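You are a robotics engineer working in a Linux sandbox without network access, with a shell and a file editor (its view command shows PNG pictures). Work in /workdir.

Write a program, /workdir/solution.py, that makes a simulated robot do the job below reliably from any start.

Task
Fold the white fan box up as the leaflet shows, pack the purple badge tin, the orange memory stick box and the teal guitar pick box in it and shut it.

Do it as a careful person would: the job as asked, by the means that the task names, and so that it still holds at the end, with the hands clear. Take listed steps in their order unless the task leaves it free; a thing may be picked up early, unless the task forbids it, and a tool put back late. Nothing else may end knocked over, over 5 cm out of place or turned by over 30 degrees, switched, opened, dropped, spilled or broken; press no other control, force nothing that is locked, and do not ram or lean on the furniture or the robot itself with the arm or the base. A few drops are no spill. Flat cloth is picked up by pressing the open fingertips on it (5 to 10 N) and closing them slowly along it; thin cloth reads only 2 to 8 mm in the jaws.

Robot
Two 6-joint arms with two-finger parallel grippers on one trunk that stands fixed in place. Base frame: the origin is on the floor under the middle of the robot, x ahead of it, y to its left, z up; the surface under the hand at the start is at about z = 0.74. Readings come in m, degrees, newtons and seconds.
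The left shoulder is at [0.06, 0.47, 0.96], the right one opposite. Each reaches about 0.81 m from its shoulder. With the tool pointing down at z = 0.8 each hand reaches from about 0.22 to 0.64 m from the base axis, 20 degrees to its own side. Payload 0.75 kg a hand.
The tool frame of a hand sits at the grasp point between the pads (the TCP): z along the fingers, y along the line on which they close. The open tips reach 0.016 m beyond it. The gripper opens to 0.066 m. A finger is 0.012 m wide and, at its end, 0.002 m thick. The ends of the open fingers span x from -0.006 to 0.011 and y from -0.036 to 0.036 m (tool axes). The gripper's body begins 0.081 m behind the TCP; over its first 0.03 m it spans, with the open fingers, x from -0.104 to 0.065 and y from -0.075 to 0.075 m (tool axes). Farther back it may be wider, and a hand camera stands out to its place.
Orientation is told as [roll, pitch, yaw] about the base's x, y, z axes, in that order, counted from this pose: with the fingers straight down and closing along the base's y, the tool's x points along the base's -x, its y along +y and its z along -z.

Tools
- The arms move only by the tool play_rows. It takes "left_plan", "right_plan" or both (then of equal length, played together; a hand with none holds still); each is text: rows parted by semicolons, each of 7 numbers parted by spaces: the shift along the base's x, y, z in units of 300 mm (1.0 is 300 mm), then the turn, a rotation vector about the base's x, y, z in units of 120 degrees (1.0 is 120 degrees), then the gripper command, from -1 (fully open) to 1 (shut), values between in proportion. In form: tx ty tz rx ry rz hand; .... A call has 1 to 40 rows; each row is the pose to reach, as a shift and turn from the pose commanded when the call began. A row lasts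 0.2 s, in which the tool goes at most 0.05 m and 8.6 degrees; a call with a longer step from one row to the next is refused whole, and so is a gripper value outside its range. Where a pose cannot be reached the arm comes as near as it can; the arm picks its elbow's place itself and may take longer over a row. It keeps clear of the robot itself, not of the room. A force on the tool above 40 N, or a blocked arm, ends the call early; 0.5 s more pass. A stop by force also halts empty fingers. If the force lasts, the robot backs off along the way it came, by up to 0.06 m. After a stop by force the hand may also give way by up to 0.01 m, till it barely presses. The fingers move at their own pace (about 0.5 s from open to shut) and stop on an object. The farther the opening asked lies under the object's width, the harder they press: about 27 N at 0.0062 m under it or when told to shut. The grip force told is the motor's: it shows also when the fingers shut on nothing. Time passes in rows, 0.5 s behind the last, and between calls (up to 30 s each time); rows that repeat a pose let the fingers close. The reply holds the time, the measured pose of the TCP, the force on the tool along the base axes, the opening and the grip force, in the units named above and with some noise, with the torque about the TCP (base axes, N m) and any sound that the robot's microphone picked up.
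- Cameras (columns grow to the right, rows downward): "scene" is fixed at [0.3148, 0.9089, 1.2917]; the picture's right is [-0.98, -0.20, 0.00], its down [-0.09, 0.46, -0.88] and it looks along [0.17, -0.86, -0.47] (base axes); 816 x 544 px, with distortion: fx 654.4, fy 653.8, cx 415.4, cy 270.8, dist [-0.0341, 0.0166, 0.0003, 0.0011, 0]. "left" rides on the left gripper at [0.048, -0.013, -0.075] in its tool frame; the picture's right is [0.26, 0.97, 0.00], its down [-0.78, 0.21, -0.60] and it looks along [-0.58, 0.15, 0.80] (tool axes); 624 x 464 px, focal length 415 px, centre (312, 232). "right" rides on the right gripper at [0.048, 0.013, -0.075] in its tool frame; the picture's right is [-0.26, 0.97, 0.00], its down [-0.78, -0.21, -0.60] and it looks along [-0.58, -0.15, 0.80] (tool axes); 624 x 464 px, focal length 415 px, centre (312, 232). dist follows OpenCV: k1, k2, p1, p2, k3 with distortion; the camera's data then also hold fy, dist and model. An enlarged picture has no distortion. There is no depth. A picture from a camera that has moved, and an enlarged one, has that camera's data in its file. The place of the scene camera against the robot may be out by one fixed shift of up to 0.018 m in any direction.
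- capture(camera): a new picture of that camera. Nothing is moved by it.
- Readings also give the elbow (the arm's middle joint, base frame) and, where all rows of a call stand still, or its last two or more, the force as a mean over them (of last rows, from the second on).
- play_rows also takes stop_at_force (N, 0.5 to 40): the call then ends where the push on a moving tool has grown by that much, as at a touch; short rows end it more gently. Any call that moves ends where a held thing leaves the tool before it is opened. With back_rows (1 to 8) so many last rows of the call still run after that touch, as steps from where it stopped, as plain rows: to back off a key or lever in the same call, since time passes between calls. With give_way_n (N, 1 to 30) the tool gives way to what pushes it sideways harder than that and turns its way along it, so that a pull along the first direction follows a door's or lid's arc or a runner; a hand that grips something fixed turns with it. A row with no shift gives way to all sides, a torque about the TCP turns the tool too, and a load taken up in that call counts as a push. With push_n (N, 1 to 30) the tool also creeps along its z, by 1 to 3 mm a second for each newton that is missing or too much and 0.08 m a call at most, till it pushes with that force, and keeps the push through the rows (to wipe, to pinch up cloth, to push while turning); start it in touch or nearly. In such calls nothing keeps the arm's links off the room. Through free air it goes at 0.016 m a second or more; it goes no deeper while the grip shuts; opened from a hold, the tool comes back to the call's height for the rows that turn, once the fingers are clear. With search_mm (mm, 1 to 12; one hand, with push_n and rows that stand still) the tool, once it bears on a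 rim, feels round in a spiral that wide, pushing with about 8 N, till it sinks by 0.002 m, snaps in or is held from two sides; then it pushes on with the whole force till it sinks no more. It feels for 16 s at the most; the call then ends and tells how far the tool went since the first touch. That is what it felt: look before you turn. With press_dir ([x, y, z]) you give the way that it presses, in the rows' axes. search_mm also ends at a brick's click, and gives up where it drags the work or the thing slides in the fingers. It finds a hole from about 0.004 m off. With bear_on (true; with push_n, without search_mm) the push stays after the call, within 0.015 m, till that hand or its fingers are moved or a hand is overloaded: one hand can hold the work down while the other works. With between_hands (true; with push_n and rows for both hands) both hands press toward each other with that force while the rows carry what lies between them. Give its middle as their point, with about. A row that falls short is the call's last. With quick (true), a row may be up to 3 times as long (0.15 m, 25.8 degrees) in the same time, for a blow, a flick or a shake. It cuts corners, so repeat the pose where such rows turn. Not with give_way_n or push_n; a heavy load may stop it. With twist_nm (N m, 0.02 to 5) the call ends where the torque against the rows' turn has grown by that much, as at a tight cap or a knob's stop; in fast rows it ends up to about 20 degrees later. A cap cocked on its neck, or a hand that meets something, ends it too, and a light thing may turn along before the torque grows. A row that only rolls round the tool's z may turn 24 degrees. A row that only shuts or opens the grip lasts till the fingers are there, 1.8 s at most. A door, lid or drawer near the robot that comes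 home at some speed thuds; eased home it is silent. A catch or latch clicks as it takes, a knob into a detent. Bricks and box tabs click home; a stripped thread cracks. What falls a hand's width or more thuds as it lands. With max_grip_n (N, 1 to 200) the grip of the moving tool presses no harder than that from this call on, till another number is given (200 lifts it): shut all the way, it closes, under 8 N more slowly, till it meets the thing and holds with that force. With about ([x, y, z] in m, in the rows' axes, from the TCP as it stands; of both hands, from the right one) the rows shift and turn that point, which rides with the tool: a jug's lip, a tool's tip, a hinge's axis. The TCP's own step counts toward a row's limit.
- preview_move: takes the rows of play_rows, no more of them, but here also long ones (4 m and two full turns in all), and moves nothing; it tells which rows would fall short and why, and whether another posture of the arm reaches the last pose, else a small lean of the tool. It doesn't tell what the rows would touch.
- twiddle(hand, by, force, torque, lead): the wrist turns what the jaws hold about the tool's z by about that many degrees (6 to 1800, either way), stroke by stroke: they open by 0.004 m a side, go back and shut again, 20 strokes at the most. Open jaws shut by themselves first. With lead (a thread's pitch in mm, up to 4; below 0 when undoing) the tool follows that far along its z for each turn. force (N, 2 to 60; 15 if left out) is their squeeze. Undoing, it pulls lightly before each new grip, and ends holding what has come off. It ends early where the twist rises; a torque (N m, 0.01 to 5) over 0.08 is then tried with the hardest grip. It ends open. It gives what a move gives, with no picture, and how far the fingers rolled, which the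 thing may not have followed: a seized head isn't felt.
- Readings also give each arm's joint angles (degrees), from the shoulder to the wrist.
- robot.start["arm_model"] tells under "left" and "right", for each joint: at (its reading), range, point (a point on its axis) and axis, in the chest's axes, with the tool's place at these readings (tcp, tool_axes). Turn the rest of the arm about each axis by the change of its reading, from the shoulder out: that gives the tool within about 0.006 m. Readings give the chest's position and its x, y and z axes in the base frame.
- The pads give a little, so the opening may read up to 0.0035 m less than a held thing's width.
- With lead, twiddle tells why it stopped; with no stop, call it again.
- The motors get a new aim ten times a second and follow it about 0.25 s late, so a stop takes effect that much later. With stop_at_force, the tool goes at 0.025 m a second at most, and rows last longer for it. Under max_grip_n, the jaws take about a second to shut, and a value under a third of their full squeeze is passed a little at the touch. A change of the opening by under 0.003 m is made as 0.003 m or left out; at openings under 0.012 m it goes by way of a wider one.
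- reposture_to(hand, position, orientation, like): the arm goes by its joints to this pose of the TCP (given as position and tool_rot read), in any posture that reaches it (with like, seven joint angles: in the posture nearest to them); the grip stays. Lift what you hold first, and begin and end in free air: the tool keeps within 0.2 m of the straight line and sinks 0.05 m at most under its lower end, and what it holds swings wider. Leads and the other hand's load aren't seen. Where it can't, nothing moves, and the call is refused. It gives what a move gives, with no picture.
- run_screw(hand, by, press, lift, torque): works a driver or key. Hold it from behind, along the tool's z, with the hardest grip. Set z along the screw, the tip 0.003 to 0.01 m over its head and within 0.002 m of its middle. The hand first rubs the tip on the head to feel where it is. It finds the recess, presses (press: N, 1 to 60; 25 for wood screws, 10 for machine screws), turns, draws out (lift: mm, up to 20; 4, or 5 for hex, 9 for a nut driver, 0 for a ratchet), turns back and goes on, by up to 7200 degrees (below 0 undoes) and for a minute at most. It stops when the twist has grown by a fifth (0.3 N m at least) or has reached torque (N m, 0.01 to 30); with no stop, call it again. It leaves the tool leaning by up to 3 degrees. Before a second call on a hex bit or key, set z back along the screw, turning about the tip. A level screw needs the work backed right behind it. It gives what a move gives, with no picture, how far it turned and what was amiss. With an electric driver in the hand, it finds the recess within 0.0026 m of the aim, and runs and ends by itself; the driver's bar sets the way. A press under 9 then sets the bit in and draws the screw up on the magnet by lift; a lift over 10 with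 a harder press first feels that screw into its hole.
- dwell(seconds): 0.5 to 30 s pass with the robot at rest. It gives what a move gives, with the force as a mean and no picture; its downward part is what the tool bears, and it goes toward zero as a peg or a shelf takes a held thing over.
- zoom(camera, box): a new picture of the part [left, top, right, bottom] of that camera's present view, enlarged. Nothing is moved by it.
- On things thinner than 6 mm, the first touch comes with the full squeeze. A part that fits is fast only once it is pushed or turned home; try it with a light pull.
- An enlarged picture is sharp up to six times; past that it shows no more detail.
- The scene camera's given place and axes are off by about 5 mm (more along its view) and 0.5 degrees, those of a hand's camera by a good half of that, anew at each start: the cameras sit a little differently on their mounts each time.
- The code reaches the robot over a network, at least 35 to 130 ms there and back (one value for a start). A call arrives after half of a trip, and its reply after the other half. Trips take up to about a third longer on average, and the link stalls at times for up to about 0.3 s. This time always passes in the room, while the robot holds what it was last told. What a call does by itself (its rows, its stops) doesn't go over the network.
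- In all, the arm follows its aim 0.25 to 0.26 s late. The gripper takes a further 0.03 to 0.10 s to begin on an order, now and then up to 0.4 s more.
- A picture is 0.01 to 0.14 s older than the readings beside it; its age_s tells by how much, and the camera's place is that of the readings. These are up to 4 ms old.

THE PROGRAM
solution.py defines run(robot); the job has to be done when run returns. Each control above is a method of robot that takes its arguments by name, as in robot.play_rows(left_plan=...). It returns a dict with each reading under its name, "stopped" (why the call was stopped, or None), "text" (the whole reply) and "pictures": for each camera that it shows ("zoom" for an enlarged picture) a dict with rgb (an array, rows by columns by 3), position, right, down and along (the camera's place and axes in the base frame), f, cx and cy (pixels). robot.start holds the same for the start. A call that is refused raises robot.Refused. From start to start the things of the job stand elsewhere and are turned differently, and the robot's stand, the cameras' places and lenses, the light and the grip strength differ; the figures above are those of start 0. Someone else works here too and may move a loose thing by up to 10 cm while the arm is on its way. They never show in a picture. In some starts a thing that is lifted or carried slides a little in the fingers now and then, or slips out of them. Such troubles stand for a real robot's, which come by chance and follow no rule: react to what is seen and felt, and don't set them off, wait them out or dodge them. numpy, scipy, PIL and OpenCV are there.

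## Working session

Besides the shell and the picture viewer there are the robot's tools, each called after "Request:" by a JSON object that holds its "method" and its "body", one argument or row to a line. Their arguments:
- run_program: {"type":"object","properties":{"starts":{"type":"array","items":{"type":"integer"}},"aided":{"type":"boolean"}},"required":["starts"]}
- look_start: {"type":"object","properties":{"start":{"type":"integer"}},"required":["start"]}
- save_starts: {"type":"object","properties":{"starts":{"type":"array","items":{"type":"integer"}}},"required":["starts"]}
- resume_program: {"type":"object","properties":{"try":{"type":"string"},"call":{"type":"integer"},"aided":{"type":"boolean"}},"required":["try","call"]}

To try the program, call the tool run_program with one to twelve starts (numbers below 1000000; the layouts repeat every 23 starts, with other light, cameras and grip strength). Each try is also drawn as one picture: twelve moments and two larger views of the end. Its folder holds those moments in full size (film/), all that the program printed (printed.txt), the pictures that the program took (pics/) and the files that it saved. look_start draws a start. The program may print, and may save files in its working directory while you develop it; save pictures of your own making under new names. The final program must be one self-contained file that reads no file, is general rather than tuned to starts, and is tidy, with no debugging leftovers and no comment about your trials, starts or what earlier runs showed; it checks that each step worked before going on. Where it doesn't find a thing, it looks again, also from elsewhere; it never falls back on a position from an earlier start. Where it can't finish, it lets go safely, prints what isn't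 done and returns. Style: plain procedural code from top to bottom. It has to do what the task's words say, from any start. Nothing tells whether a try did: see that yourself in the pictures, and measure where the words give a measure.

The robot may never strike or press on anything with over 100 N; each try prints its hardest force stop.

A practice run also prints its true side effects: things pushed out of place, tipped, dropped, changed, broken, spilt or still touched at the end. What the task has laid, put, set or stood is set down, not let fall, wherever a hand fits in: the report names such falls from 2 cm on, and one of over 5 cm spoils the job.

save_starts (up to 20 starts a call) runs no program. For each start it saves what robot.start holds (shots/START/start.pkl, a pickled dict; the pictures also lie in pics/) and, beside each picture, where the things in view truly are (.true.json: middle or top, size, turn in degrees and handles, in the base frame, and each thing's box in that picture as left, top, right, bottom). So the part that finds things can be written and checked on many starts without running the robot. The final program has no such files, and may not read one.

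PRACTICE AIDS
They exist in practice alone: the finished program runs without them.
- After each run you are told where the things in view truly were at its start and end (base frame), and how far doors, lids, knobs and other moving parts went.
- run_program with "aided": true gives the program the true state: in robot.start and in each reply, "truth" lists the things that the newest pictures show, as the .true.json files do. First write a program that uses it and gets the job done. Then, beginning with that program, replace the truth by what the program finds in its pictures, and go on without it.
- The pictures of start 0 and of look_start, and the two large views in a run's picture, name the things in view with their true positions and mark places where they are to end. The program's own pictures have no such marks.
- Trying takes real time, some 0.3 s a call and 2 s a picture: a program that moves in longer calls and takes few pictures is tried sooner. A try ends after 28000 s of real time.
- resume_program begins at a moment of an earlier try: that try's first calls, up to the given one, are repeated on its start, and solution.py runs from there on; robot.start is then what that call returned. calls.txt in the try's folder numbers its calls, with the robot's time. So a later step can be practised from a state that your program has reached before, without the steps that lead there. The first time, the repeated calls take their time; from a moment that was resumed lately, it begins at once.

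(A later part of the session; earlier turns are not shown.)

Request:
{"method": "run_program", "body": {
  "starts": [29,30,31,32,33,34,35,36,38,39,40,41]
}}

```text
start 29: the program ran to its end; ended at 1195 s after 691 calls; force stops 1, the hardest at 40 N; side effects: none; picture: runs/099_start29/film.png
truly, at the start (base frame, m): white fan box middle [0.448, 0.164, 0.741], turned -35.0 degrees; purple badge tin middle [0.392, -0.211, 0.758], turned -60.0 degrees; white fan box inside top [0.449, 0.166, 0.743], turned -35.0 degrees; orange memory stick box middle [0.472, -0.206, 0.757], turned -79.0 degrees; teal guitar pick box middle [0.542, -0.168, 0.757], turned -63.0 degrees; brown goods board middle [0.469, -0.197, 0.744], turned -72.0 degrees; white fan box left front ear middle [0.304, 0.149, 0.741], turned to -0.0 degrees (shut 90.0, open 0.0); white fan box inner wall middle [0.366, 0.047, 0.741], turned to 0.0 degrees (shut 90.0, open 0.0); white fan box wall top middle [0.381, 0.068, 0.741], turned to -0.0 degrees (shut 90.0, open 0.0); white fan box front wall middle [0.395, 0.089, 0.741], turned to -0.0 degrees (shut 90.0, open 0.0); white fan box left side middle [0.358, 0.227, 0.741], turned to 0.0 degrees (shut 90.0, open 0.0); white fan box right front ear middle [0.484, 0.025, 0.741], turned to -0.0 degrees (shut 90.0, open 0.0); white fan box left back ear middle [0.41, 0.301, 0.741], turned to 0.0 degrees (shut 90.0, open 0.0); white fan box right side middle [0.537, 0.102, 0.741], turned to 0.0 degrees (shut 90.0, open 0.0); white fan box back wall middle [0.5, 0.24, 0.741], turned to -0.0 degrees (shut 90.0, open 0.0)
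truly, at the end (base frame, m): white fan box middle [0.382, 0.183, 0.741], turned -17.0 degrees; white fan box inside top [0.383, 0.185, 0.743], turned -17.0 degrees; white fan box left back ear middle [0.343, 0.264, 0.764], turned to 89.4 degrees (shut 90.0, open 0.0); white fan box left lid wing middle [0.306, 0.211, 0.769], turned to 93.8 degrees (shut 90.0, open 0.0); white fan box left side middle [0.299, 0.209, 0.764], turned to 89.3 degrees (shut 90.0, open 0.0); white fan box back wall middle [0.403, 0.25, 0.764], turned to 87.2 degrees (shut 90.0, open 0.0); white fan box lid middle [0.385, 0.19, 0.786], turned to 93.5 degrees (shut 90.0, open 0.0); white fan box right back ear middle [0.46, 0.228, 0.764], turned to 89.5 degrees (shut 90.0, open 0.0); white fan box wall top middle [0.363, 0.12, 0.787], turned to 83.4 degrees (shut 90.0, open 0.0); white fan box lid flap middle [0.365, 0.128, 0.767], turned to 84.8 degrees (shut 90.0, open 0.0); white fan box inner wall middle [0.364, 0.123, 0.765], turned to 96.8 degrees (shut 90.0, open 0.0); white fan box front wall middle [0.362, 0.117, 0.764], turned to 89.5 degrees (shut 90.0, open 0.0); white fan box right lid wing middle [0.463, 0.164, 0.769], turned to 88.6 degrees (shut 90.0, open 0.0); white fan box right side middle [0.465, 0.158, 0.764], turned to 89.3 degrees (shut 90.0, open 0.0)
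truly, parts that move: white fan box left front ear turns from 90 (shut) to 0 (open) degrees: -0 at the start, -25.3 to 157.1 on the way, 89.6 at the end; white fan box inner wall turns from 90 (shut) to 0 (open) degrees: 0 at the start, 0 to 120.2 on the way, 96.8 at the end; white fan box wall top turns from 90 (shut) to 0 (open) degrees: -0 at the start, -0 to 85 on the way, 83.4 at the end; white fan box front wall turns from 90 (shut) to 0 (open) degrees: -0 at the start, -0.1 to 91 on the way, 89.5 at the end; white fan box left side turns from 90 (shut) to 0 (open) degrees: 0 at the start, 0 to 148.3 on the way, 89.3 at the end; white fan box right front ear turns from 90 (shut) to 0 (open) degrees: -0 at the start, -28.3 to 158 on the way, 89.6 at the end; white fan box left back ear turns from 90 (shut) to 0 (open) degrees: 0 at the start, -25.5 to 155.4 on the way, 89.4 at the end; white fan box right side turns from 90 (shut) to 0 (open) degrees: 0 at the start, 0 to 149.5 on the way, 89.3 at the end
The box is folded, packed and shut.

start 30: the program ran to its end; ended at 1132 s after 678 calls; force stops 0; side effects: none; picture: runs/099_start30/film.png
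truly, at the start (base frame, m): white fan box middle [0.492, 0.216, 0.741], turned 8.0 degrees; purple badge tin middle [0.543, -0.205, 0.758], turned 97.0 degrees; white fan box inside top [0.492, 0.218, 0.743], turned 8.0 degrees; orange memory stick box middle [0.467, -0.178, 0.757], turned 78.0 degrees; teal guitar pick box middle [0.388, -0.186, 0.757], turned 94.0 degrees; brown goods board middle [0.467, -0.188, 0.744], turned 85.0 degrees; white fan box left side middle [0.384, 0.2, 0.741], turned to 0.0 degrees (shut 90.0, open 0.0); white fan box left back ear middle [0.371, 0.291, 0.741], turned to 0.0 degrees (shut 90.0, open 0.0); white fan box left front ear middle [0.398, 0.107, 0.741], turned to -0.0 degrees (shut 90.0, open 0.0); white fan box back wall middle [0.479, 0.307, 0.741], turned to -0.0 degrees (shut 90.0, open 0.0); white fan box front wall middle [0.505, 0.125, 0.741], turned to -0.0 degrees (shut 90.0, open 0.0); white fan box wall top middle [0.509, 0.1, 0.741], turned to -0.0 degrees (shut 90.0, open 0.0); white fan box left lid wing middle [0.368, 0.381, 0.741], turned to 0.0 degrees (shut 90.0, open 0.0); white fan box inner wall middle [0.513, 0.074, 0.741], turned to 0.0 degrees (shut 90.0, open 0.0); white fan box lid middle [0.466, 0.393, 0.741], turned to 0.0 degrees (shut 90.0, open 0.0); white fan box right side middle [0.6, 0.232, 0.741], turned to 0.0 degrees (shut 90.0, open 0.0)
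truly, at the end (base frame, m): white fan box middle [0.387, 0.182, 0.741], turned -18.0 degrees; white fan box left back ear middle [0.35, 0.264, 0.764], turned to 89.3 degrees (shut 90.0, open 0.0); white fan box left lid wing middle [0.311, 0.212, 0.77], turned to 92.3 degrees (shut 90.0, open 0.0); white fan box left side middle [0.305, 0.21, 0.764], turned to 89.1 degrees (shut 90.0, open 0.0); white fan box lid middle [0.389, 0.189, 0.787], turned to 92.7 degrees (shut 90.0, open 0.0); white fan box back wall middle [0.409, 0.249, 0.764], turned to 87.2 degrees (shut 90.0, open 0.0); white fan box wall top middle [0.367, 0.12, 0.787], turned to 86.7 degrees (shut 90.0, open 0.0); white fan box lid flap middle [0.369, 0.128, 0.769], turned to 86.8 degrees (shut 90.0, open 0.0); white fan box inner wall middle [0.368, 0.123, 0.765], turned to 92.3 degrees (shut 90.0, open 0.0); white fan box front wall middle [0.365, 0.117, 0.764], turned to 89.3 degrees (shut 90.0, open 0.0); white fan box right lid wing middle [0.467, 0.161, 0.77], turned to 89.1 degrees (shut 90.0, open 0.0); white fan box right side middle [0.47, 0.155, 0.764], turned to 89.1 degrees (shut 90.0, open 0.0)
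truly, parts that move: white fan box left side turns from 90 (shut) to 0 (open) degrees: 0 at the start, 0 to 148.7 on the way, 89.1 at the end; white fan box left back ear turns from 90 (shut) to 0 (open) degrees: 0 at the start, -26.5 to 155.3 on the way, 89.3 at the end; white fan box left front ear turns from 90 (shut) to 0 (open) degrees: -0 at the start, -26.3 to 155.3 on the way, 89.6 at the end; white fan box back wall turns from 90 (shut) to 0 (open) degrees: -0 at the start, -1.2 to 90.6 on the way, 87.2 at the end; white fan box front wall turns from 90 (shut) to 0 (open) degrees: -0 at the start, -0.1 to 90.6 on the way, 89.3 at the end; white fan box wall top turns from 90 (shut) to 0 (open) degrees: -0 at the start, -0 to 90.6 on the way, 86.7 at the end; white fan box left lid wing turns from 90 (shut) to 0 (open) degrees: 0 at the start, 0 to 167.5 on the way, 92.3 at the end; white fan box inner wall turns from 90 (shut) to 0 (open) degrees: 0 at the start, 0 to 109.5 on the way, 92.3 at the end
The box is folded, packed and shut.

start 31: the program ran to its end; ended at 1345 s after 763 calls; force stops 2, the hardest at 52 N; side effects: none; picture: runs/099_start31/film.png
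truly, at the start (base frame, m): white fan box middle [0.441, 0.144, 0.741], turned -16.0 degrees; purple badge tin middle [0.394, -0.254, 0.758], turned 22.0 degrees; white fan box inside top [0.442, 0.146, 0.743], turned -16.0 degrees; orange memory stick box middle [0.4, -0.174, 0.757], turned 3.0 degrees; teal guitar pick box middle [0.372, -0.1, 0.757], turned 19.0 degrees; brown goods board middle [0.39, -0.176, 0.744], turned 10.0 degrees; white fan box inner wall middle [0.402, 0.006, 0.741], turned to 0.0 degrees (shut 90.0, open 0.0); white fan box wall top middle [0.409, 0.031, 0.741], turned to -0.0 degrees (shut 90.0, open 0.0); white fan box front wall middle [0.416, 0.056, 0.741], turned to -0.0 degrees (shut 90.0, open 0.0); white fan box right front ear middle [0.52, 0.023, 0.741], turned to -0.0 degrees (shut 90.0, open 0.0); white fan box left front ear middle [0.31, 0.083, 0.741], turned to -0.0 degrees (shut 90.0, open 0.0); yellow kids t-shirt middle [0.633, -0.286, 0.772], its own corners (two of the hem, then the upper outer ends) [[0.554, -0.29, 0.741], [0.626, -0.282, 0.741], [0.682, -0.384, 0.741], [0.578, -0.209, 0.741]], the middle of its top edge [0.717, -0.308, 0.745], 20% lying open; white fan box left side middle [0.336, 0.174, 0.741], turned to 0.0 degrees (shut 90.0, open 0.0); white fan box left back ear middle [0.362, 0.262, 0.741], turned to 0.0 degrees (shut 90.0, open 0.0); white fan box right side middle [0.546, 0.114, 0.741], turned to 0.0 degrees (shut 90.0, open 0.0); white fan box back wall middle [0.467, 0.232, 0.741], turned to -0.0 degrees (shut 90.0, open 0.0)
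truly, at the end (base frame, m): white fan box middle [0.387, 0.109, 0.741], turned -3.0 degrees; purple badge tin middle [0.357, 0.096, 0.752], turned 6.0 degrees; white fan box inside top [0.387, 0.111, 0.743], turned -3.0 degrees; orange memory stick box middle [0.389, 0.148, 0.751], turned 175.0 degrees; teal guitar pick box middle [0.415, 0.093, 0.751], turned 87.0 degrees; white fan box lid flap middle [0.396, 0.27, 0.886], turned to 60.5 degrees (shut 90.0, open 0.0); white fan box left lid wing middle [0.312, 0.242, 0.825], turned to 89.1 degrees (shut 90.0, open 0.0); white fan box lid middle [0.395, 0.25, 0.814], turned to 40.9 degrees (shut 90.0, open 0.0); white fan box right lid wing middle [0.476, 0.232, 0.825], turned to 89.8 degrees (shut 90.0, open 0.0); white fan box left back ear middle [0.329, 0.182, 0.764], turned to 82.7 degrees (shut 90.0, open 0.0); white fan box back wall middle [0.392, 0.199, 0.75], turned to 21.1 degrees (shut 90.0, open 0.0); white fan box right back ear middle [0.452, 0.174, 0.764], turned to 82.9 degrees (shut 90.0, open 0.0); white fan box left side middle [0.3, 0.114, 0.764], turned to 88.9 degrees (shut 90.0, open 0.0); white fan box wall top middle [0.383, 0.043, 0.787], turned to 82.6 degrees (shut 90.0, open 0.0); white fan box right side middle [0.474, 0.104, 0.764], turned to 88.9 degrees (shut 90.0, open 0.0); white fan box left front ear middle [0.325, 0.047, 0.765], turned to 89.6 degrees (shut 90.0, open 0.0)
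truly, parts that move: white fan box inner wall turns from 90 (shut) to 0 (open) degrees: 0 at the start, 0 to 120.3 on the way, 96.5 at the end; white fan box wall top turns from 90 (shut) to 0 (open) degrees: -0 at the start, -0 to 85.5 on the way, 82.6 at the end; white fan box front wall turns from 90 (shut) to 0 (open) degrees: -0 at the start, -0.1 to 91.3 on the way, 89.4 at the end; white fan box right front ear turns from 90 (shut) to 0 (open) degrees: -0 at the start, -26.1 to 156.1 on the way, 89.6 at the end; white fan box left front ear turns from 90 (shut) to 0 (open) degrees: -0 at the start, -23.5 to 155.9 on the way, 89.6 at the end; white fan box left side turns from 90 (shut) to 0 (open) degrees: 0 at the start, 0 to 147.7 on the way, 88.9 at the end; white fan box left back ear turns from 90 (shut) to 0 (open) degrees: 0 at the start, -23.7 to 154.5 on the way, 82.7 at the end; white fan box right side turns from 90 (shut) to 0 (open) degrees: 0 at the start, 0 to 148.7 on the way, 88.9 at the end
The box is folded, packed and shut.

start 32: the program ran to its end; ended at 1208 s after 728 calls; force stops 2, the hardest at 54 N; side effects: none; picture: runs/099_start32/film.png
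truly, at the start (base frame, m): white fan box middle [0.512, 0.195, 0.741], turned 0.0 degrees; purple badge tin middle [0.342, -0.202, 0.758], turned -13.0 degrees; white fan box inside top [0.512, 0.196, 0.743], turned 0.0 degrees; orange memory stick box middle [0.394, -0.14, 0.757], turned -32.0 degrees; teal guitar pick box middle [0.413, -0.063, 0.757], turned -16.0 degrees; white fan box left side middle [0.403, 0.194, 0.741], turned to 0.0 degrees (shut 90.0, open 0.0); white fan box left back ear middle [0.402, 0.285, 0.741], turned to 0.0 degrees (shut 90.0, open 0.0); white fan box left front ear middle [0.404, 0.1, 0.741], turned to -0.0 degrees (shut 90.0, open 0.0); white fan box back wall middle [0.511, 0.287, 0.741], turned to -0.0 degrees (shut 90.0, open 0.0); white fan box front wall middle [0.513, 0.103, 0.741], turned to -0.0 degrees (shut 90.0, open 0.0); white fan box left lid wing middle [0.412, 0.375, 0.741], turned to 0.0 degrees (shut 90.0, open 0.0); white fan box wall top middle [0.513, 0.077, 0.741], turned to -0.0 degrees (shut 90.0, open 0.0); brown goods board middle [0.384, -0.135, 0.744], turned -25.0 degrees; white fan box lid middle [0.511, 0.373, 0.741], turned to 0.0 degrees (shut 90.0, open 0.0); white fan box inner wall middle [0.513, 0.052, 0.741], turned to 0.0 degrees (shut 90.0, open 0.0); white fan box right side middle [0.621, 0.196, 0.741], turned to 0.0 degrees (shut 90.0, open 0.0)
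truly, at the end (base frame, m): white fan box middle [0.384, 0.177, 0.741], turned -17.0 degrees; white fan box left back ear middle [0.345, 0.258, 0.764], turned to 89.3 degrees (shut 90.0, open 0.0); white fan box left lid wing middle [0.308, 0.205, 0.77], turned to 93.1 degrees (shut 90.0, open 0.0); white fan box left side middle [0.301, 0.202, 0.764], turned to 89.2 degrees (shut 90.0, open 0.0); white fan box back wall middle [0.404, 0.244, 0.764], turned to 87.2 degrees (shut 90.0, open 0.0); white fan box lid middle [0.386, 0.183, 0.787], turned to 92.3 degrees (shut 90.0, open 0.0); white fan box wall top middle [0.364, 0.114, 0.787], turned to 83.2 degrees (shut 90.0, open 0.0); white fan box lid flap middle [0.367, 0.121, 0.769], turned to 86.6 degrees (shut 90.0, open 0.0); white fan box inner wall middle [0.365, 0.117, 0.765], turned to 96.4 degrees (shut 90.0, open 0.0); white fan box right lid wing middle [0.462, 0.157, 0.77], turned to 93.6 degrees (shut 90.0, open 0.0); white fan box front wall middle [0.363, 0.11, 0.764], turned to 89.4 degrees (shut 90.0, open 0.0); white fan box right side middle [0.467, 0.151, 0.764], turned to 89.2 degrees (shut 90.0, open 0.0)
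truly, parts that move: white fan box left side turns from 90 (shut) to 0 (open) degrees: 0 at the start, 0 to 149.7 on the way, 89.2 at the end; white fan box left back ear turns from 90 (shut) to 0 (open) degrees: 0 at the start, -28.7 to 152.9 on the way, 89.3 at the end; white fan box left front ear turns from 90 (shut) to 0 (open) degrees: -0 at the start, -28.5 to 155.7 on the way, 89.6 at the end; white fan box back wall turns from 90 (shut) to 0 (open) degrees: -0 at the start, -1.1 to 90.6 on the way, 87.2 at the end; white fan box front wall turns from 90 (shut) to 0 (open) degrees: -0 at the start, -0.1 to 91.3 on the way, 89.4 at the end; white fan box left lid wing turns from 90 (shut) to 0 (open) degrees: 0 at the start, 0 to 166.5 on the way, 93.1 at the end; white fan box wall top turns from 90 (shut) to 0 (open) degrees: -0 at the start, -0 to 84.9 on the way, 83.2 at the end; white fan box lid turns from 90 (shut) to 0 (open) degrees: 0 at the start, -0.1 to 92.3 on the way, 92.3 at the end
The box is folded, packed and shut.

start 33: the program ran to its end; ended at 1171 s after 684 calls; force stops 5, the hardest at 52 N; side effects: none; picture: runs/099_start33/film.png
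truly, at the start (base frame, m): white fan box middle [0.458, 0.288, 0.741], turned -47.0 degrees; purple badge tin middle [0.396, 0.032, 0.758], turned -160.0 degrees; white fan box inside top [0.459, 0.289, 0.743], turned -47.0 degrees; orange memory stick box middle [0.387, -0.048, 0.757], turned -179.0 degrees; teal guitar pick box middle [0.413, -0.123, 0.757], turned -163.0 degrees; brown goods board middle [0.397, -0.046, 0.744], turned -172.0 degrees; white fan box wall top middle [0.371, 0.208, 0.741], turned to -0.0 degrees (shut 90.0, open 0.0); white fan box front wall middle [0.39, 0.225, 0.741], turned to -0.0 degrees (shut 90.0, open 0.0); white fan box inner wall middle [0.353, 0.19, 0.741], turned to 0.0 degrees (shut 90.0, open 0.0); white fan box left front ear middle [0.314, 0.304, 0.741], turned to -0.0 degrees (shut 90.0, open 0.0); white fan box left side middle [0.384, 0.368, 0.741], turned to 0.0 degrees (shut 90.0, open 0.0); white fan box right front ear middle [0.463, 0.144, 0.741], turned to -0.0 degrees (shut 90.0, open 0.0); white fan box right side middle [0.532, 0.208, 0.741], turned to 0.0 degrees (shut 90.0, open 0.0); white fan box back wall middle [0.525, 0.35, 0.741], turned to -0.0 degrees (shut 90.0, open 0.0); white fan box left back ear middle [0.451, 0.43, 0.741], turned to 0.0 degrees (shut 90.0, open 0.0); white fan box right back ear middle [0.599, 0.27, 0.741], turned to 0.0 degrees (shut 90.0, open 0.0)
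truly, at the end (base frame, m): white fan box middle [0.389, 0.178, 0.741], turned -19.0 degrees; white fan box left back ear middle [0.353, 0.26, 0.764], turned to 89.3 degrees (shut 90.0, open 0.0); white fan box left lid wing middle [0.313, 0.209, 0.77], turned to 90.4 degrees (shut 90.0, open 0.0); white fan box left side middle [0.307, 0.206, 0.764], turned to 89.3 degrees (shut 90.0, open 0.0); white fan box lid middle [0.392, 0.185, 0.787], turned to 92.2 degrees (shut 90.0, open 0.0); white fan box back wall middle [0.412, 0.244, 0.764], turned to 87.1 degrees (shut 90.0, open 0.0); white fan box wall top middle [0.367, 0.115, 0.787], turned to 83.6 degrees (shut 90.0, open 0.0); white fan box lid flap middle [0.37, 0.123, 0.77], turned to 87.2 degrees (shut 90.0, open 0.0); white fan box inner wall middle [0.369, 0.119, 0.765], turned to 95.4 degrees (shut 90.0, open 0.0); white fan box front wall middle [0.366, 0.112, 0.764], turned to 89.4 degrees (shut 90.0, open 0.0); white fan box right lid wing middle [0.467, 0.155, 0.77], turned to 94.3 degrees (shut 90.0, open 0.0); white fan box right side middle [0.471, 0.149, 0.764], turned to 89.1 degrees (shut 90.0, open 0.0)
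truly, parts that move: white fan box wall top turns from 90 (shut) to 0 (open) degrees: -0 at the start, -0 to 85.6 on the way, 83.6 at the end; white fan box front wall turns from 90 (shut) to 0 (open) degrees: -0 at the start, -0.1 to 91.3 on the way, 89.4 at the end; white fan box inner wall turns from 90 (shut) to 0 (open) degrees: 0 at the start, 0 to 121.6 on the way, 95.4 at the end; white fan box left front ear turns from 90 (shut) to 0 (open) degrees: -0 at the start, -26.5 to 155.7 on the way, 89.6 at the end; white fan box left side turns from 90 (shut) to 0 (open) degrees: 0 at the start, 0 to 148.7 on the way, 89.3 at the end; white fan box right front ear turns from 90 (shut) to 0 (open) degrees: -0 at the start, -29.3 to 158.3 on the way, 89.6 at the end; white fan box right side turns from 90 (shut) to 0 (open) degrees: 0 at the start, 0 to 149.8 on the way, 89.1 at the end; white fan box back wall turns from 90 (shut) to 0 (open) degrees: -0 at the start, -1.2 to 90.6 on the way, 87.1 at the end
The box is folded, packed and shut.

start 34: the program ran to its end; ended at 840 s after 496 calls; force stops 0; side effects: none; picture: runs/099_start34/film.png
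truly, at the start (base frame, m): white fan box middle [0.334, 0.275, 0.741], turned -112.0 degrees; purple badge tin middle [0.45, -0.057, 0.758], turned 131.0 degrees; white fan box inside top [0.335, 0.274, 0.743], turned -112.0 degrees; orange memory stick box middle [0.372, -0.077, 0.757], turned 112.0 degrees; teal guitar pick box middle [0.311, -0.128, 0.757], turned 128.0 degrees; brown goods board middle [0.377, -0.086, 0.744], turned 119.0 degrees; white fan box right back ear middle [0.377, 0.139, 0.741], turned to 0.0 degrees (shut 90.0, open 0.0); white fan box back wall middle [0.418, 0.24, 0.741], turned to -0.0 degrees (shut 90.0, open 0.0); white fan box right side middle [0.292, 0.174, 0.741], turned to 0.0 degrees (shut 90.0, open 0.0); white fan box right lid wing middle [0.464, 0.115, 0.741], turned to 0.0 degrees (shut 90.0, open 0.0); white fan box lid middle [0.499, 0.207, 0.741], turned to -0.0 degrees (shut 90.0, open 0.0); white fan box right front ear middle [0.205, 0.21, 0.741], turned to -0.0 degrees (shut 90.0, open 0.0); white fan box front wall middle [0.249, 0.31, 0.741], turned to -0.0 degrees (shut 90.0, open 0.0); white fan box left back ear middle [0.459, 0.341, 0.741], turned to 0.0 degrees (shut 90.0, open 0.0); white fan box left side middle [0.375, 0.376, 0.741], turned to 0.0 degrees (shut 90.0, open 0.0); white fan box wall top middle [0.225, 0.319, 0.741], turned to -0.0 degrees (shut 90.0, open 0.0)
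truly, at the end (base frame, m): white fan box middle [0.349, 0.369, 0.742], turned -111.0 degrees; purple badge tin middle [0.348, 0.399, 0.752], turned 93.0 degrees; orange memory stick box middle [0.382, 0.355, 0.752], turned 67.0 degrees; teal guitar pick box middle [0.311, -0.128, 0.757], turned 128.0 degrees; white fan box wall top middle [0.287, 0.394, 0.787], turned to 82.8 degrees (shut 90.0, open 0.0); white fan box inner wall middle [0.291, 0.392, 0.765], turned to 96.3 degrees (shut 90.0, open 0.0); white fan box front wall middle [0.284, 0.395, 0.764], turned to 89.4 degrees (shut 90.0, open 0.0); white fan box right side middle [0.317, 0.288, 0.764], turned to 89.0 degrees (shut 90.0, open 0.0); white fan box right back ear middle [0.39, 0.287, 0.764], turned to 83.3 degrees (shut 90.0, open 0.0); white fan box left side middle [0.38, 0.45, 0.764], turned to 89.0 degrees (shut 90.0, open 0.0); white fan box left back ear middle [0.435, 0.401, 0.764], turned to 82.5 degrees (shut 90.0, open 0.0); white fan box back wall middle [0.434, 0.336, 0.742], turned to -0.0 degrees (shut 90.0, open 0.0); white fan box lid middle [0.515, 0.304, 0.741], turned to 0.0 degrees (shut 90.0, open 0.0); white fan box right lid wing middle [0.481, 0.211, 0.742], turned to 0.2 degrees (shut 90.0, open 0.0); white fan box left lid wing middle [0.553, 0.395, 0.742], turned to 0.1 degrees (shut 90.0, open 0.0); white fan box lid flap middle [0.591, 0.274, 0.742], turned to 0.0 degrees (shut 90.0, open 0.0)
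truly, parts that move: white fan box right back ear turns from 90 (shut) to 0 (open) degrees: 0 at the start, -25.5 to 157 on the way, 83.3 at the end; white fan box back wall turns from 90 (shut) to 0 (open) degrees: -0 at the start, -0.4 to 0.5 on the way, -0 at the end; white fan box right side turns from 90 (shut) to 0 (open) degrees: 0 at the start, 0 to 148.2 on the way, 89 at the end; white fan box right lid wing turns from 90 (shut) to 0 (open) degrees: 0 at the start, 0 to 0.2 on the way, 0.2 at the end; white fan box lid turns from 90 (shut) to 0 (open) degrees: -0 at the start, -0.1 to 0.2 on the way, 0 at the end; white fan box right front ear turns from 90 (shut) to 0 (open) degrees: -0 at the start, -25.3 to 156.2 on the way, 89.6 at the end; white fan box front wall turns from 90 (shut) to 0 (open) degrees: -0 at the start, -0.1 to 91.2 on the way, 89.4 at the end; white fan box left back ear turns from 90 (shut) to 0 (open) degrees: 0 at the start, -22.4 to 154.9 on the way, 82.5 at the end
  File "solution.py", line 1961, in pack
    T = find_good(name, T)
  File "solution.py", line 1676, in find_good
    raise Stuck('the %s was not found' % name)
<run_path>.Stuck: the memory stick box was not found
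SAVED tX call 490

start 35: the program ran to its end; ended at 1129 s after 686 calls; force stops 2, the hardest at 43 N; side effects: none; picture: runs/099_start35/film.png
truly, at the start (base frame, m): white fan box middle [0.391, 0.304, 0.741], turned -29.0 degrees; purple badge tin middle [0.296, -0.05, 0.758], turned -87.0 degrees; white fan box inside top [0.392, 0.305, 0.743], turned -29.0 degrees; orange memory stick box middle [0.37, -0.082, 0.757], turned -106.0 degrees; teal guitar pick box middle [0.449, -0.08, 0.757], turned -90.0 degrees; white fan box front wall middle [0.347, 0.223, 0.741], turned to -0.0 degrees (shut 90.0, open 0.0); white fan box wall top middle [0.334, 0.2, 0.741], turned to -0.0 degrees (shut 90.0, open 0.0); white fan box right side middle [0.487, 0.251, 0.741], turned to 0.0 degrees (shut 90.0, open 0.0); white fan box inner wall middle [0.322, 0.178, 0.741], turned to 0.0 degrees (shut 90.0, open 0.0); white fan box right front ear middle [0.441, 0.169, 0.741], turned to -0.0 degrees (shut 90.0, open 0.0); brown goods board middle [0.371, -0.072, 0.744], turned -99.0 degrees; white fan box left side middle [0.295, 0.356, 0.741], turned to 0.0 degrees (shut 90.0, open 0.0); white fan box back wall middle [0.435, 0.384, 0.741], turned to -0.0 degrees (shut 90.0, open 0.0); white fan box left front ear middle [0.25, 0.273, 0.741], turned to -0.0 degrees (shut 90.0, open 0.0); white fan box right back ear middle [0.53, 0.332, 0.741], turned to 0.0 degrees (shut 90.0, open 0.0); white fan box left back ear middle [0.339, 0.436, 0.741], turned to 0.0 degrees (shut 90.0, open 0.0)
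truly, at the end (base frame, m): white fan box middle [0.377, 0.178, 0.741], turned -19.0 degrees; white fan box inside top [0.377, 0.18, 0.743], turned -19.0 degrees; white fan box left back ear middle [0.341, 0.261, 0.764], turned to 89.4 degrees (shut 90.0, open 0.0); white fan box left lid wing middle [0.302, 0.21, 0.77], turned to 94.2 degrees (shut 90.0, open 0.0); white fan box left side middle [0.295, 0.207, 0.764], turned to 89.2 degrees (shut 90.0, open 0.0); white fan box back wall middle [0.4, 0.245, 0.764], turned to 87.2 degrees (shut 90.0, open 0.0); white fan box lid middle [0.379, 0.185, 0.786], turned to 92.9 degrees (shut 90.0, open 0.0); white fan box wall top middle [0.355, 0.116, 0.787], turned to 82.6 degrees (shut 90.0, open 0.0); white fan box lid flap middle [0.358, 0.124, 0.768], turned to 86.6 degrees (shut 90.0, open 0.0); white fan box inner wall middle [0.356, 0.12, 0.765], turned to 96.4 degrees (shut 90.0, open 0.0); white fan box right lid wing middle [0.455, 0.155, 0.77], turned to 92.1 degrees (shut 90.0, open 0.0); white fan box front wall middle [0.354, 0.113, 0.764], turned to 89.4 degrees (shut 90.0, open 0.0); white fan box right side middle [0.459, 0.149, 0.764], turned to 89.2 degrees (shut 90.0, open 0.0)
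truly, parts that move: white fan box front wall turns from 90 (shut) to 0 (open) degrees: -0 at the start, -0.1 to 91.3 on the way, 89.4 at the end; white fan box wall top turns from 90 (shut) to 0 (open) degrees: -0 at the start, -0 to 85.3 on the way, 82.6 at the end; white fan box right side turns from 90 (shut) to 0 (open) degrees: 0 at the start, 0 to 148.6 on the way, 89.2 at the end; white fan box inner wall turns from 90 (shut) to 0 (open) degrees: 0 at the start, 0 to 118.9 on the way, 96.4 at the end; white fan box right front ear turns from 90 (shut) to 0 (open) degrees: -0 at the start, -25.9 to 156.5 on the way, 89.6 at the end; white fan box left side turns from 90 (shut) to 0 (open) degrees: 0 at the start, 0 to 148.2 on the way, 89.2 at the end; white fan box back wall turns from 90 (shut) to 0 (open) degrees: -0 at the start, -1.1 to 90.6 on the way, 87.2 at the end; white fan box left front ear turns from 90 (shut) to 0 (open) degrees: -0 at the start, -25.5 to 153.5 on the way, 89.6 at the end
The box is folded, packed and shut.

start 36: the program ran to its end; ended at 1120 s after 692 calls; force stops 3, the hardest at 46 N; side effects: none; picture: runs/099_start36/film.png
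truly, at the start (base frame, m): white fan box middle [0.411, 0.211, 0.741], turned -89.0 degrees; purple badge tin middle [0.391, -0.155, 0.758], turned 15.0 degrees; white fan box inside top [0.413, 0.211, 0.743], turned -89.0 degrees; orange memory stick box middle [0.407, -0.077, 0.757], turned -4.0 degrees; teal guitar pick box middle [0.388, 0.001, 0.757], turned 12.0 degrees; brown goods board middle [0.397, -0.077, 0.744], turned 3.0 degrees; white fan box front wall middle [0.32, 0.209, 0.741], turned to -0.0 degrees (shut 90.0, open 0.0); white fan box wall top middle [0.294, 0.208, 0.741], turned to -0.0 degrees (shut 90.0, open 0.0); white fan box inner wall middle [0.268, 0.207, 0.741], turned to 0.0 degrees (shut 90.0, open 0.0); white fan box right side middle [0.414, 0.102, 0.741], turned to 0.0 degrees (shut 90.0, open 0.0); white fan box right front ear middle [0.32, 0.1, 0.741], turned to -0.0 degrees (shut 90.0, open 0.0); white fan box left side middle [0.409, 0.32, 0.741], turned to 0.0 degrees (shut 90.0, open 0.0); white fan box left front ear middle [0.315, 0.318, 0.741], turned to -0.0 degrees (shut 90.0, open 0.0); white fan box back wall middle [0.503, 0.213, 0.741], turned to -0.0 degrees (shut 90.0, open 0.0); white fan box right back ear middle [0.505, 0.104, 0.741], turned to 0.0 degrees (shut 90.0, open 0.0); white fan box left back ear middle [0.5, 0.322, 0.741], turned to 0.0 degrees (shut 90.0, open 0.0)
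truly, at the end (base frame, m): white fan box middle [0.387, 0.182, 0.741], turned -18.0 degrees; white fan box inside top [0.388, 0.184, 0.743], turned -18.0 degrees; white fan box left back ear middle [0.35, 0.264, 0.764], turned to 89.5 degrees (shut 90.0, open 0.0); white fan box left lid wing middle [0.31, 0.211, 0.77], turned to 90.4 degrees (shut 90.0, open 0.0); white fan box left side middle [0.305, 0.21, 0.764], turned to 89.0 degrees (shut 90.0, open 0.0); white fan box back wall middle [0.409, 0.248, 0.764], turned to 89.4 degrees (shut 90.0, open 0.0); white fan box lid middle [0.389, 0.187, 0.787], turned to 90.2 degrees (shut 90.0, open 0.0); white fan box right back ear middle [0.466, 0.225, 0.764], turned to 89.5 degrees (shut 90.0, open 0.0); white fan box wall top middle [0.366, 0.12, 0.787], turned to 83.0 degrees (shut 90.0, open 0.0); white fan box lid flap middle [0.369, 0.127, 0.769], turned to 89.7 degrees (shut 90.0, open 0.0); white fan box inner wall middle [0.367, 0.123, 0.765], turned to 96.0 degrees (shut 90.0, open 0.0); white fan box front wall middle [0.365, 0.116, 0.764], turned to 89.4 degrees (shut 90.0, open 0.0); white fan box right lid wing middle [0.465, 0.159, 0.77], turned to 93.6 degrees (shut 90.0, open 0.0); white fan box right side middle [0.47, 0.155, 0.764], turned to 89.0 degrees (shut 90.0, open 0.0)
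truly, parts that move: white fan box front wall turns from 90 (shut) to 0 (open) degrees: -0 at the start, -0.1 to 90.9 on the way, 89.4 at the end; white fan box wall top turns from 90 (shut) to 0 (open) degrees: -0 at the start, -0 to 85.2 on the way, 83 at the end; white fan box inner wall turns from 90 (shut) to 0 (open) degrees: 0 at the start, 0 to 121.7 on the way, 96 at the end; white fan box right side turns from 90 (shut) to 0 (open) degrees: 0 at the start, 0 to 149.5 on the way, 89 at the end; white fan box right front ear turns from 90 (shut) to 0 (open) degrees: -0 at the start, -28.6 to 157.3 on the way, 89.6 at the end; white fan box left side turns from 90 (shut) to 0 (open) degrees: 0 at the start, 0 to 147.9 on the way, 89 at the end; white fan box left front ear turns from 90 (shut) to 0 (open) degrees: -0 at the start, -24 to 154.7 on the way, 89.6 at the end; white fan box back wall turns from 90 (shut) to 0 (open) degrees: -0 at the start, -0.6 to 90.6 on the way, 89.4 at the end
The box is folded, packed and shut.

start 38: the program ran to its end; ended at 1347 s after 771 calls; force stops 1, the hardest at 50 N; side effects: none; picture: runs/099_start38/film.png
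truly, at the start (base frame, m): white fan box middle [0.526, 0.223, 0.741], turned -5.0 degrees; purple badge tin middle [0.422, -0.064, 0.758], turned -166.0 degrees; white fan box inside top [0.526, 0.225, 0.743], turned -5.0 degrees; orange memory stick box middle [0.405, -0.143, 0.757], turned 175.0 degrees; teal guitar pick box middle [0.423, -0.22, 0.757], turned -169.0 degrees; white fan box left front ear middle [0.409, 0.138, 0.741], turned to -0.0 degrees (shut 90.0, open 0.0); white fan box left side middle [0.417, 0.232, 0.741], turned to 0.0 degrees (shut 90.0, open 0.0); brown goods board middle [0.415, -0.142, 0.744], turned -178.0 degrees; white fan box front wall middle [0.518, 0.132, 0.741], turned to -0.0 degrees (shut 90.0, open 0.0); white fan box wall top middle [0.516, 0.106, 0.741], turned to -0.0 degrees (shut 90.0, open 0.0); white fan box inner wall middle [0.514, 0.081, 0.741], turned to 0.0 degrees (shut 90.0, open 0.0); white fan box left back ear middle [0.424, 0.323, 0.741], turned to 0.0 degrees (shut 90.0, open 0.0); white fan box back wall middle [0.533, 0.315, 0.741], turned to -0.0 degrees (shut 90.0, open 0.0); white fan box left lid wing middle [0.442, 0.412, 0.741], turned to 0.0 degrees (shut 90.0, open 0.0); white fan box right front ear middle [0.627, 0.12, 0.741], turned to -0.0 degrees (shut 90.0, open 0.0); white fan box right side middle [0.634, 0.214, 0.741], turned to 0.0 degrees (shut 90.0, open 0.0)
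truly, at the end (base frame, m): white fan box middle [0.388, 0.155, 0.741], turned -9.0 degrees; white fan box inside top [0.388, 0.157, 0.743], turned -9.0 degrees; white fan box left back ear middle [0.338, 0.23, 0.764], turned to 89.3 degrees (shut 90.0, open 0.0); white fan box back wall middle [0.399, 0.224, 0.764], turned to 87.3 degrees (shut 90.0, open 0.0); white fan box left lid wing middle [0.308, 0.172, 0.769], turned to 92.0 degrees (shut 90.0, open 0.0); white fan box lid middle [0.389, 0.162, 0.786], turned to 92.8 degrees (shut 90.0, open 0.0); white fan box left side middle [0.302, 0.168, 0.764], turned to 89.2 degrees (shut 90.0, open 0.0); white fan box right back ear middle [0.459, 0.211, 0.764], turned to 89.5 degrees (shut 90.0, open 0.0); white fan box wall top middle [0.378, 0.09, 0.787], turned to 83.2 degrees (shut 90.0, open 0.0); white fan box left front ear middle [0.321, 0.099, 0.764], turned to 89.6 degrees (shut 90.0, open 0.0); white fan box right lid wing middle [0.468, 0.147, 0.77], turned to 95.1 degrees (shut 90.0, open 0.0); white fan box lid flap middle [0.379, 0.098, 0.768], turned to 86.5 degrees (shut 90.0, open 0.0); white fan box inner wall middle [0.379, 0.094, 0.765], turned to 96.1 degrees (shut 90.0, open 0.0); white fan box right side middle [0.474, 0.142, 0.764], turned to 89.2 degrees (shut 90.0, open 0.0); white fan box front wall middle [0.378, 0.087, 0.764], turned to 89.4 degrees (shut 90.0, open 0.0)
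truly, parts that move: white fan box left front ear turns from 90 (shut) to 0 (open) degrees: -0 at the start, -26.4 to 157 on the way, 89.6 at the end; white fan box left side turns from 90 (shut) to 0 (open) degrees: 0 at the start, 0 to 148.5 on the way, 89.2 at the end; white fan box front wall turns from 90 (shut) to 0 (open) degrees: -0 at the start, -0.1 to 91.3 on the way, 89.4 at the end; white fan box wall top turns from 90 (shut) to 0 (open) degrees: -0 at the start, -0 to 85.1 on the way, 83.2 at the end; white fan box inner wall turns from 90 (shut) to 0 (open) degrees: 0 at the start, 0 to 121.2 on the way, 96.1 at the end; white fan box left back ear turns from 90 (shut) to 0 (open) degrees: 0 at the start, -26.5 to 155.3 on the way, 89.3 at the end; white fan box back wall turns from 90 (shut) to 0 (open) degrees: -0 at the start, -1 to 90.6 on the way, 87.3 at the end; white fan box left lid wing turns from 90 (shut) to 0 (open) degrees: 0 at the start, 0 to 167.9 on the way, 92 at the end
The box is folded, packed and shut.

start 39: the program ran to its end; ended at 811 s after 502 calls; force stops 11, the hardest at 47 N; side effects: none; picture: runs/099_start39/film.png
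truly, at the start (base frame, m): white fan box middle [0.381, 0.279, 0.741], turned -87.0 degrees; purple badge tin middle [0.368, -0.126, 0.758], turned 33.0 degrees; white fan box inside top [0.382, 0.279, 0.743], turned -87.0 degrees; orange memory stick box middle [0.358, -0.046, 0.757], turned 14.0 degrees; teal guitar pick box middle [0.316, 0.021, 0.757], turned 30.0 degrees; brown goods board middle [0.349, -0.05, 0.744], turned 21.0 degrees; white fan box front wall middle [0.289, 0.274, 0.741], turned to -0.0 degrees (shut 90.0, open 0.0); white fan box back wall middle [0.472, 0.285, 0.741], turned to -0.0 degrees (shut 90.0, open 0.0); white fan box right side middle [0.387, 0.17, 0.741], turned to 0.0 degrees (shut 90.0, open 0.0); white fan box wall top middle [0.263, 0.272, 0.741], turned to -0.0 degrees (shut 90.0, open 0.0); white fan box left side middle [0.374, 0.388, 0.741], turned to 0.0 degrees (shut 90.0, open 0.0); white fan box right front ear middle [0.293, 0.165, 0.741], turned to -0.0 degrees (shut 90.0, open 0.0); white fan box inner wall middle [0.238, 0.271, 0.741], turned to 0.0 degrees (shut 90.0, open 0.0); white fan box right back ear middle [0.478, 0.176, 0.741], turned to 0.0 degrees (shut 90.0, open 0.0); white fan box left front ear middle [0.28, 0.382, 0.741], turned to -0.0 degrees (shut 90.0, open 0.0); white fan box left back ear middle [0.465, 0.394, 0.741], turned to 0.0 degrees (shut 90.0, open 0.0)
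truly, at the end (base frame, m): white fan box middle [0.342, 0.37, 0.742], turned -110.0 degrees; purple badge tin middle [0.366, -0.126, 0.758], turned 35.0 degrees; white fan box inside top [0.343, 0.369, 0.743], turned -110.0 degrees; orange memory stick box middle [0.355, -0.046, 0.757], turned 15.0 degrees; teal guitar pick box middle [0.311, 0.02, 0.757], turned 31.0 degrees; white fan box wall top middle [0.28, 0.393, 0.787], turned to 85.9 degrees (shut 90.0, open 0.0); white fan box inner wall middle [0.283, 0.391, 0.765], turned to 93.1 degrees (shut 90.0, open 0.0); white fan box front wall middle [0.277, 0.394, 0.764], turned to 89.3 degrees (shut 90.0, open 0.0); white fan box right side middle [0.312, 0.288, 0.764], turned to 89.1 degrees (shut 90.0, open 0.0); white fan box left front ear middle [0.3, 0.447, 0.764], turned to 89.6 degrees (shut 90.0, open 0.0); white fan box right back ear middle [0.386, 0.288, 0.764], turned to 82.3 degrees (shut 90.0, open 0.0); white fan box left side middle [0.372, 0.451, 0.764], turned to 89.3 degrees (shut 90.0, open 0.0); white fan box left back ear middle [0.428, 0.404, 0.764], turned to 81.7 degrees (shut 90.0, open 0.0); white fan box back wall middle [0.428, 0.338, 0.742], turned to 0.0 degrees (shut 90.0, open 0.0); white fan box lid middle [0.509, 0.308, 0.742], turned to -0.0 degrees (shut 90.0, open 0.0); white fan box right lid wing middle [0.478, 0.215, 0.742], turned to 0.1 degrees (shut 90.0, open 0.0)
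truly, parts that move: white fan box front wall turns from 90 (shut) to 0 (open) degrees: -0 at the start, -0.1 to 92.4 on the way, 89.3 at the end; white fan box back wall turns from 90 (shut) to 0 (open) degrees: -0 at the start, -1.1 to 0.6 on the way, 0 at the end; white fan box right side turns from 90 (shut) to 0 (open) degrees: 0 at the start, 0 to 150.1 on the way, 89.1 at the end; white fan box wall top turns from 90 (shut) to 0 (open) degrees: -0 at the start, -0 to 88 on the way, 85.9 at the end; white fan box left side turns from 90 (shut) to 0 (open) degrees: 0 at the start, 0 to 149.9 on the way, 89.3 at the end; white fan box right front ear turns from 90 (shut) to 0 (open) degrees: -0 at the start, -30.8 to 158.3 on the way, 89.6 at the end; white fan box inner wall turns from 90 (shut) to 0 (open) degrees: 0 at the start, 0 to 122.7 on the way, 93.1 at the end; white fan box right back ear turns from 90 (shut) to 0 (open) degrees: 0 at the start, -31 to 154.8 on the way, 82.3 at the end
Stopped: the front wall does not stay rolled. Not done: fold front, pack goods, fold wings, fold tuck, shut.

start 40: the program ran to its end; ended at 1173 s after 719 calls; force stops 1, the hardest at 47 N; side effects: none; picture: runs/099_start40/film.png
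truly, at the start (base frame, m): white fan box middle [0.48, 0.101, 0.741], turned -13.0 degrees; purple badge tin middle [0.483, -0.277, 0.758], turned 77.0 degrees; white fan box inside top [0.48, 0.103, 0.743], turned -13.0 degrees; orange memory stick box middle [0.421, -0.226, 0.757], turned 58.0 degrees; teal guitar pick box middle [0.344, -0.206, 0.757], turned 74.0 degrees; brown goods board middle [0.417, -0.235, 0.744], turned 65.0 degrees; white fan box left front ear middle [0.353, 0.033, 0.741], turned to -0.0 degrees (shut 90.0, open 0.0); white fan box left side middle [0.373, 0.125, 0.741], turned to 0.0 degrees (shut 90.0, open 0.0); white fan box front wall middle [0.46, 0.012, 0.741], turned to -0.0 degrees (shut 90.0, open 0.0); white fan box wall top middle [0.455, -0.014, 0.741], turned to -0.0 degrees (shut 90.0, open 0.0); white fan box inner wall middle [0.449, -0.038, 0.741], turned to 0.0 degrees (shut 90.0, open 0.0); white fan box left back ear middle [0.393, 0.214, 0.741], turned to 0.0 degrees (shut 90.0, open 0.0); yellow kids t-shirt middle [0.683, -0.336, 0.772], its own corners (two of the hem, then the upper outer ends) [[0.604, -0.34, 0.741], [0.676, -0.332, 0.741], [0.732, -0.434, 0.741], [0.628, -0.259, 0.741]], the middle of its top edge [0.767, -0.358, 0.745], 20% lying open; white fan box back wall middle [0.5, 0.191, 0.741], turned to -0.0 degrees (shut 90.0, open 0.0); white fan box right front ear middle [0.566, -0.014, 0.741], turned to -0.0 degrees (shut 90.0, open 0.0); white fan box right side middle [0.587, 0.078, 0.741], turned to 0.0 degrees (shut 90.0, open 0.0)
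truly, at the end (base frame, m): white fan box middle [0.377, 0.176, 0.741], turned -19.0 degrees; white fan box left back ear middle [0.341, 0.258, 0.764], turned to 89.5 degrees (shut 90.0, open 0.0); white fan box left lid wing middle [0.302, 0.206, 0.77], turned to 93.5 degrees (shut 90.0, open 0.0); white fan box left side middle [0.295, 0.205, 0.764], turned to 89.0 degrees (shut 90.0, open 0.0); white fan box back wall middle [0.4, 0.242, 0.764], turned to 88.9 degrees (shut 90.0, open 0.0); white fan box lid middle [0.379, 0.181, 0.787], turned to 90.8 degrees (shut 90.0, open 0.0); white fan box left front ear middle [0.3, 0.133, 0.765], turned to 89.6 degrees (shut 90.0, open 0.0); white fan box wall top middle [0.355, 0.114, 0.787], turned to 82.4 degrees (shut 90.0, open 0.0); white fan box lid flap middle [0.358, 0.121, 0.769], turned to 89.1 degrees (shut 90.0, open 0.0); white fan box inner wall middle [0.356, 0.117, 0.765], turned to 96.6 degrees (shut 90.0, open 0.0); white fan box front wall middle [0.354, 0.11, 0.764], turned to 89.4 degrees (shut 90.0, open 0.0); white fan box right lid wing middle [0.454, 0.152, 0.77], turned to 93.7 degrees (shut 90.0, open 0.0); white fan box right side middle [0.459, 0.147, 0.764], turned to 89.0 degrees (shut 90.0, open 0.0); brown goods board middle [0.417, -0.235, 0.744], turned 65.0 degrees
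truly, parts that move: white fan box left front ear turns from 90 (shut) to 0 (open) degrees: -0 at the start, -27.8 to 154.2 on the way, 89.6 at the end; white fan box left side turns from 90 (shut) to 0 (open) degrees: 0 at the start, 0 to 149.2 on the way, 89 at the end; white fan box front wall turns from 90 (shut) to 0 (open) degrees: -0 at the start, -0.1 to 91.3 on the way, 89.4 at the end; white fan box wall top turns from 90 (shut) to 0 (open) degrees: -0 at the start, -0 to 84.5 on the way, 82.4 at the end; white fan box inner wall turns from 90 (shut) to 0 (open) degrees: 0 at the start, 0 to 121.1 on the way, 96.6 at the end; white fan box left back ear turns from 90 (shut) to 0 (open) degrees: 0 at the start, -27.9 to 154.8 on the way, 89.5 at the end; white fan box back wall turns from 90 (shut) to 0 (open) degrees: -0 at the start, -0.6 to 90.6 on the way, 88.9 at the end; white fan box right front ear turns from 90 (shut) to 0 (open) degrees: -0 at the start, -27.2 to 156.9 on the way, 89.6 at the end
The box is folded, packed and shut.

start 41: the program ran to its end; ended at 1160 s after 706 calls; force stops 7, the hardest at 52 N; side effects: none; picture: runs/099_start41/film.png
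truly, at the start (base frame, m): white fan box middle [0.434, 0.281, 0.741], turned -68.0 degrees; purple badge tin middle [0.448, -0.175, 0.758], turned 38.0 degrees; white fan box inside top [0.435, 0.282, 0.743], turned -68.0 degrees; orange memory stick box middle [0.433, -0.096, 0.757], turned 19.0 degrees; teal guitar pick box middle [0.385, -0.032, 0.757], turned 35.0 degrees; white fan box left side middle [0.394, 0.382, 0.741], turned to 0.0 degrees (shut 90.0, open 0.0); white fan box back wall middle [0.519, 0.315, 0.741], turned to -0.0 degrees (shut 90.0, open 0.0); white fan box left back ear middle [0.479, 0.416, 0.741], turned to 0.0 degrees (shut 90.0, open 0.0); brown goods board middle [0.424, -0.1, 0.744], turned 26.0 degrees; white fan box front wall middle [0.348, 0.247, 0.741], turned to -0.0 degrees (shut 90.0, open 0.0); white fan box left front ear middle [0.306, 0.348, 0.741], turned to -0.0 degrees (shut 90.0, open 0.0); white fan box wall top middle [0.324, 0.238, 0.741], turned to -0.0 degrees (shut 90.0, open 0.0); white fan box right side middle [0.474, 0.179, 0.741], turned to 0.0 degrees (shut 90.0, open 0.0); white fan box lid middle [0.6, 0.346, 0.741], turned to 0.0 degrees (shut 90.0, open 0.0); white fan box left lid wing middle [0.566, 0.439, 0.741], turned to 0.0 degrees (shut 90.0, open 0.0); white fan box inner wall middle [0.301, 0.228, 0.741], turned to 0.0 degrees (shut 90.0, open 0.0)
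truly, at the end (base frame, m): white fan box middle [0.383, 0.18, 0.741], turned -18.0 degrees; white fan box left back ear middle [0.346, 0.262, 0.764], turned to 89.4 degrees (shut 90.0, open 0.0); white fan box left lid wing middle [0.308, 0.208, 0.77], turned to 96.1 degrees (shut 90.0, open 0.0); white fan box left side middle [0.301, 0.207, 0.764], turned to 89.0 degrees (shut 90.0, open 0.0); white fan box back wall middle [0.405, 0.246, 0.764], turned to 88.2 degrees (shut 90.0, open 0.0); white fan box lid middle [0.385, 0.186, 0.787], turned to 91.3 degrees (shut 90.0, open 0.0); white fan box wall top middle [0.363, 0.117, 0.787], turned to 82.7 degrees (shut 90.0, open 0.0); white fan box lid flap middle [0.365, 0.125, 0.77], turned to 88.4 degrees (shut 90.0, open 0.0); white fan box inner wall middle [0.364, 0.121, 0.765], turned to 96.4 degrees (shut 90.0, open 0.0); white fan box front wall middle [0.362, 0.114, 0.764], turned to 89.4 degrees (shut 90.0, open 0.0); white fan box right lid wing middle [0.462, 0.158, 0.77], turned to 91.0 degrees (shut 90.0, open 0.0); white fan box right side middle [0.466, 0.153, 0.764], turned to 89.0 degrees (shut 90.0, open 0.0)
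truly, parts that move: white fan box left side turns from 90 (shut) to 0 (open) degrees: 0 at the start, 0 to 150.9 on the way, 89 at the end; white fan box back wall turns from 90 (shut) to 0 (open) degrees: -0 at the start, -1.2 to 90.6 on the way, 88.2 at the end; white fan box left back ear turns from 90 (shut) to 0 (open) degrees: 0 at the start, -34.1 to 153.3 on the way, 89.4 at the end; white fan box front wall turns from 90 (shut) to 0 (open) degrees: -0 at the start, -0.1 to 91.3 on the way, 89.4 at the end; white fan box left front ear turns from 90 (shut) to 0 (open) degrees: -0 at the start, -33.7 to 155.2 on the way, 89.6 at the end; white fan box wall top turns from 90 (shut) to 0 (open) degrees: -0 at the start, -0 to 85.1 on the way, 82.7 at the end; white fan box right side turns from 90 (shut) to 0 (open) degrees: 0 at the start, 0 to 149.9 on the way, 89 at the end; white fan box lid turns from 90 (shut) to 0 (open) degrees: 0 at the start, -0.2 to 91.3 on the way, 91.3 at the end
The box is folded, packed and shut.
```

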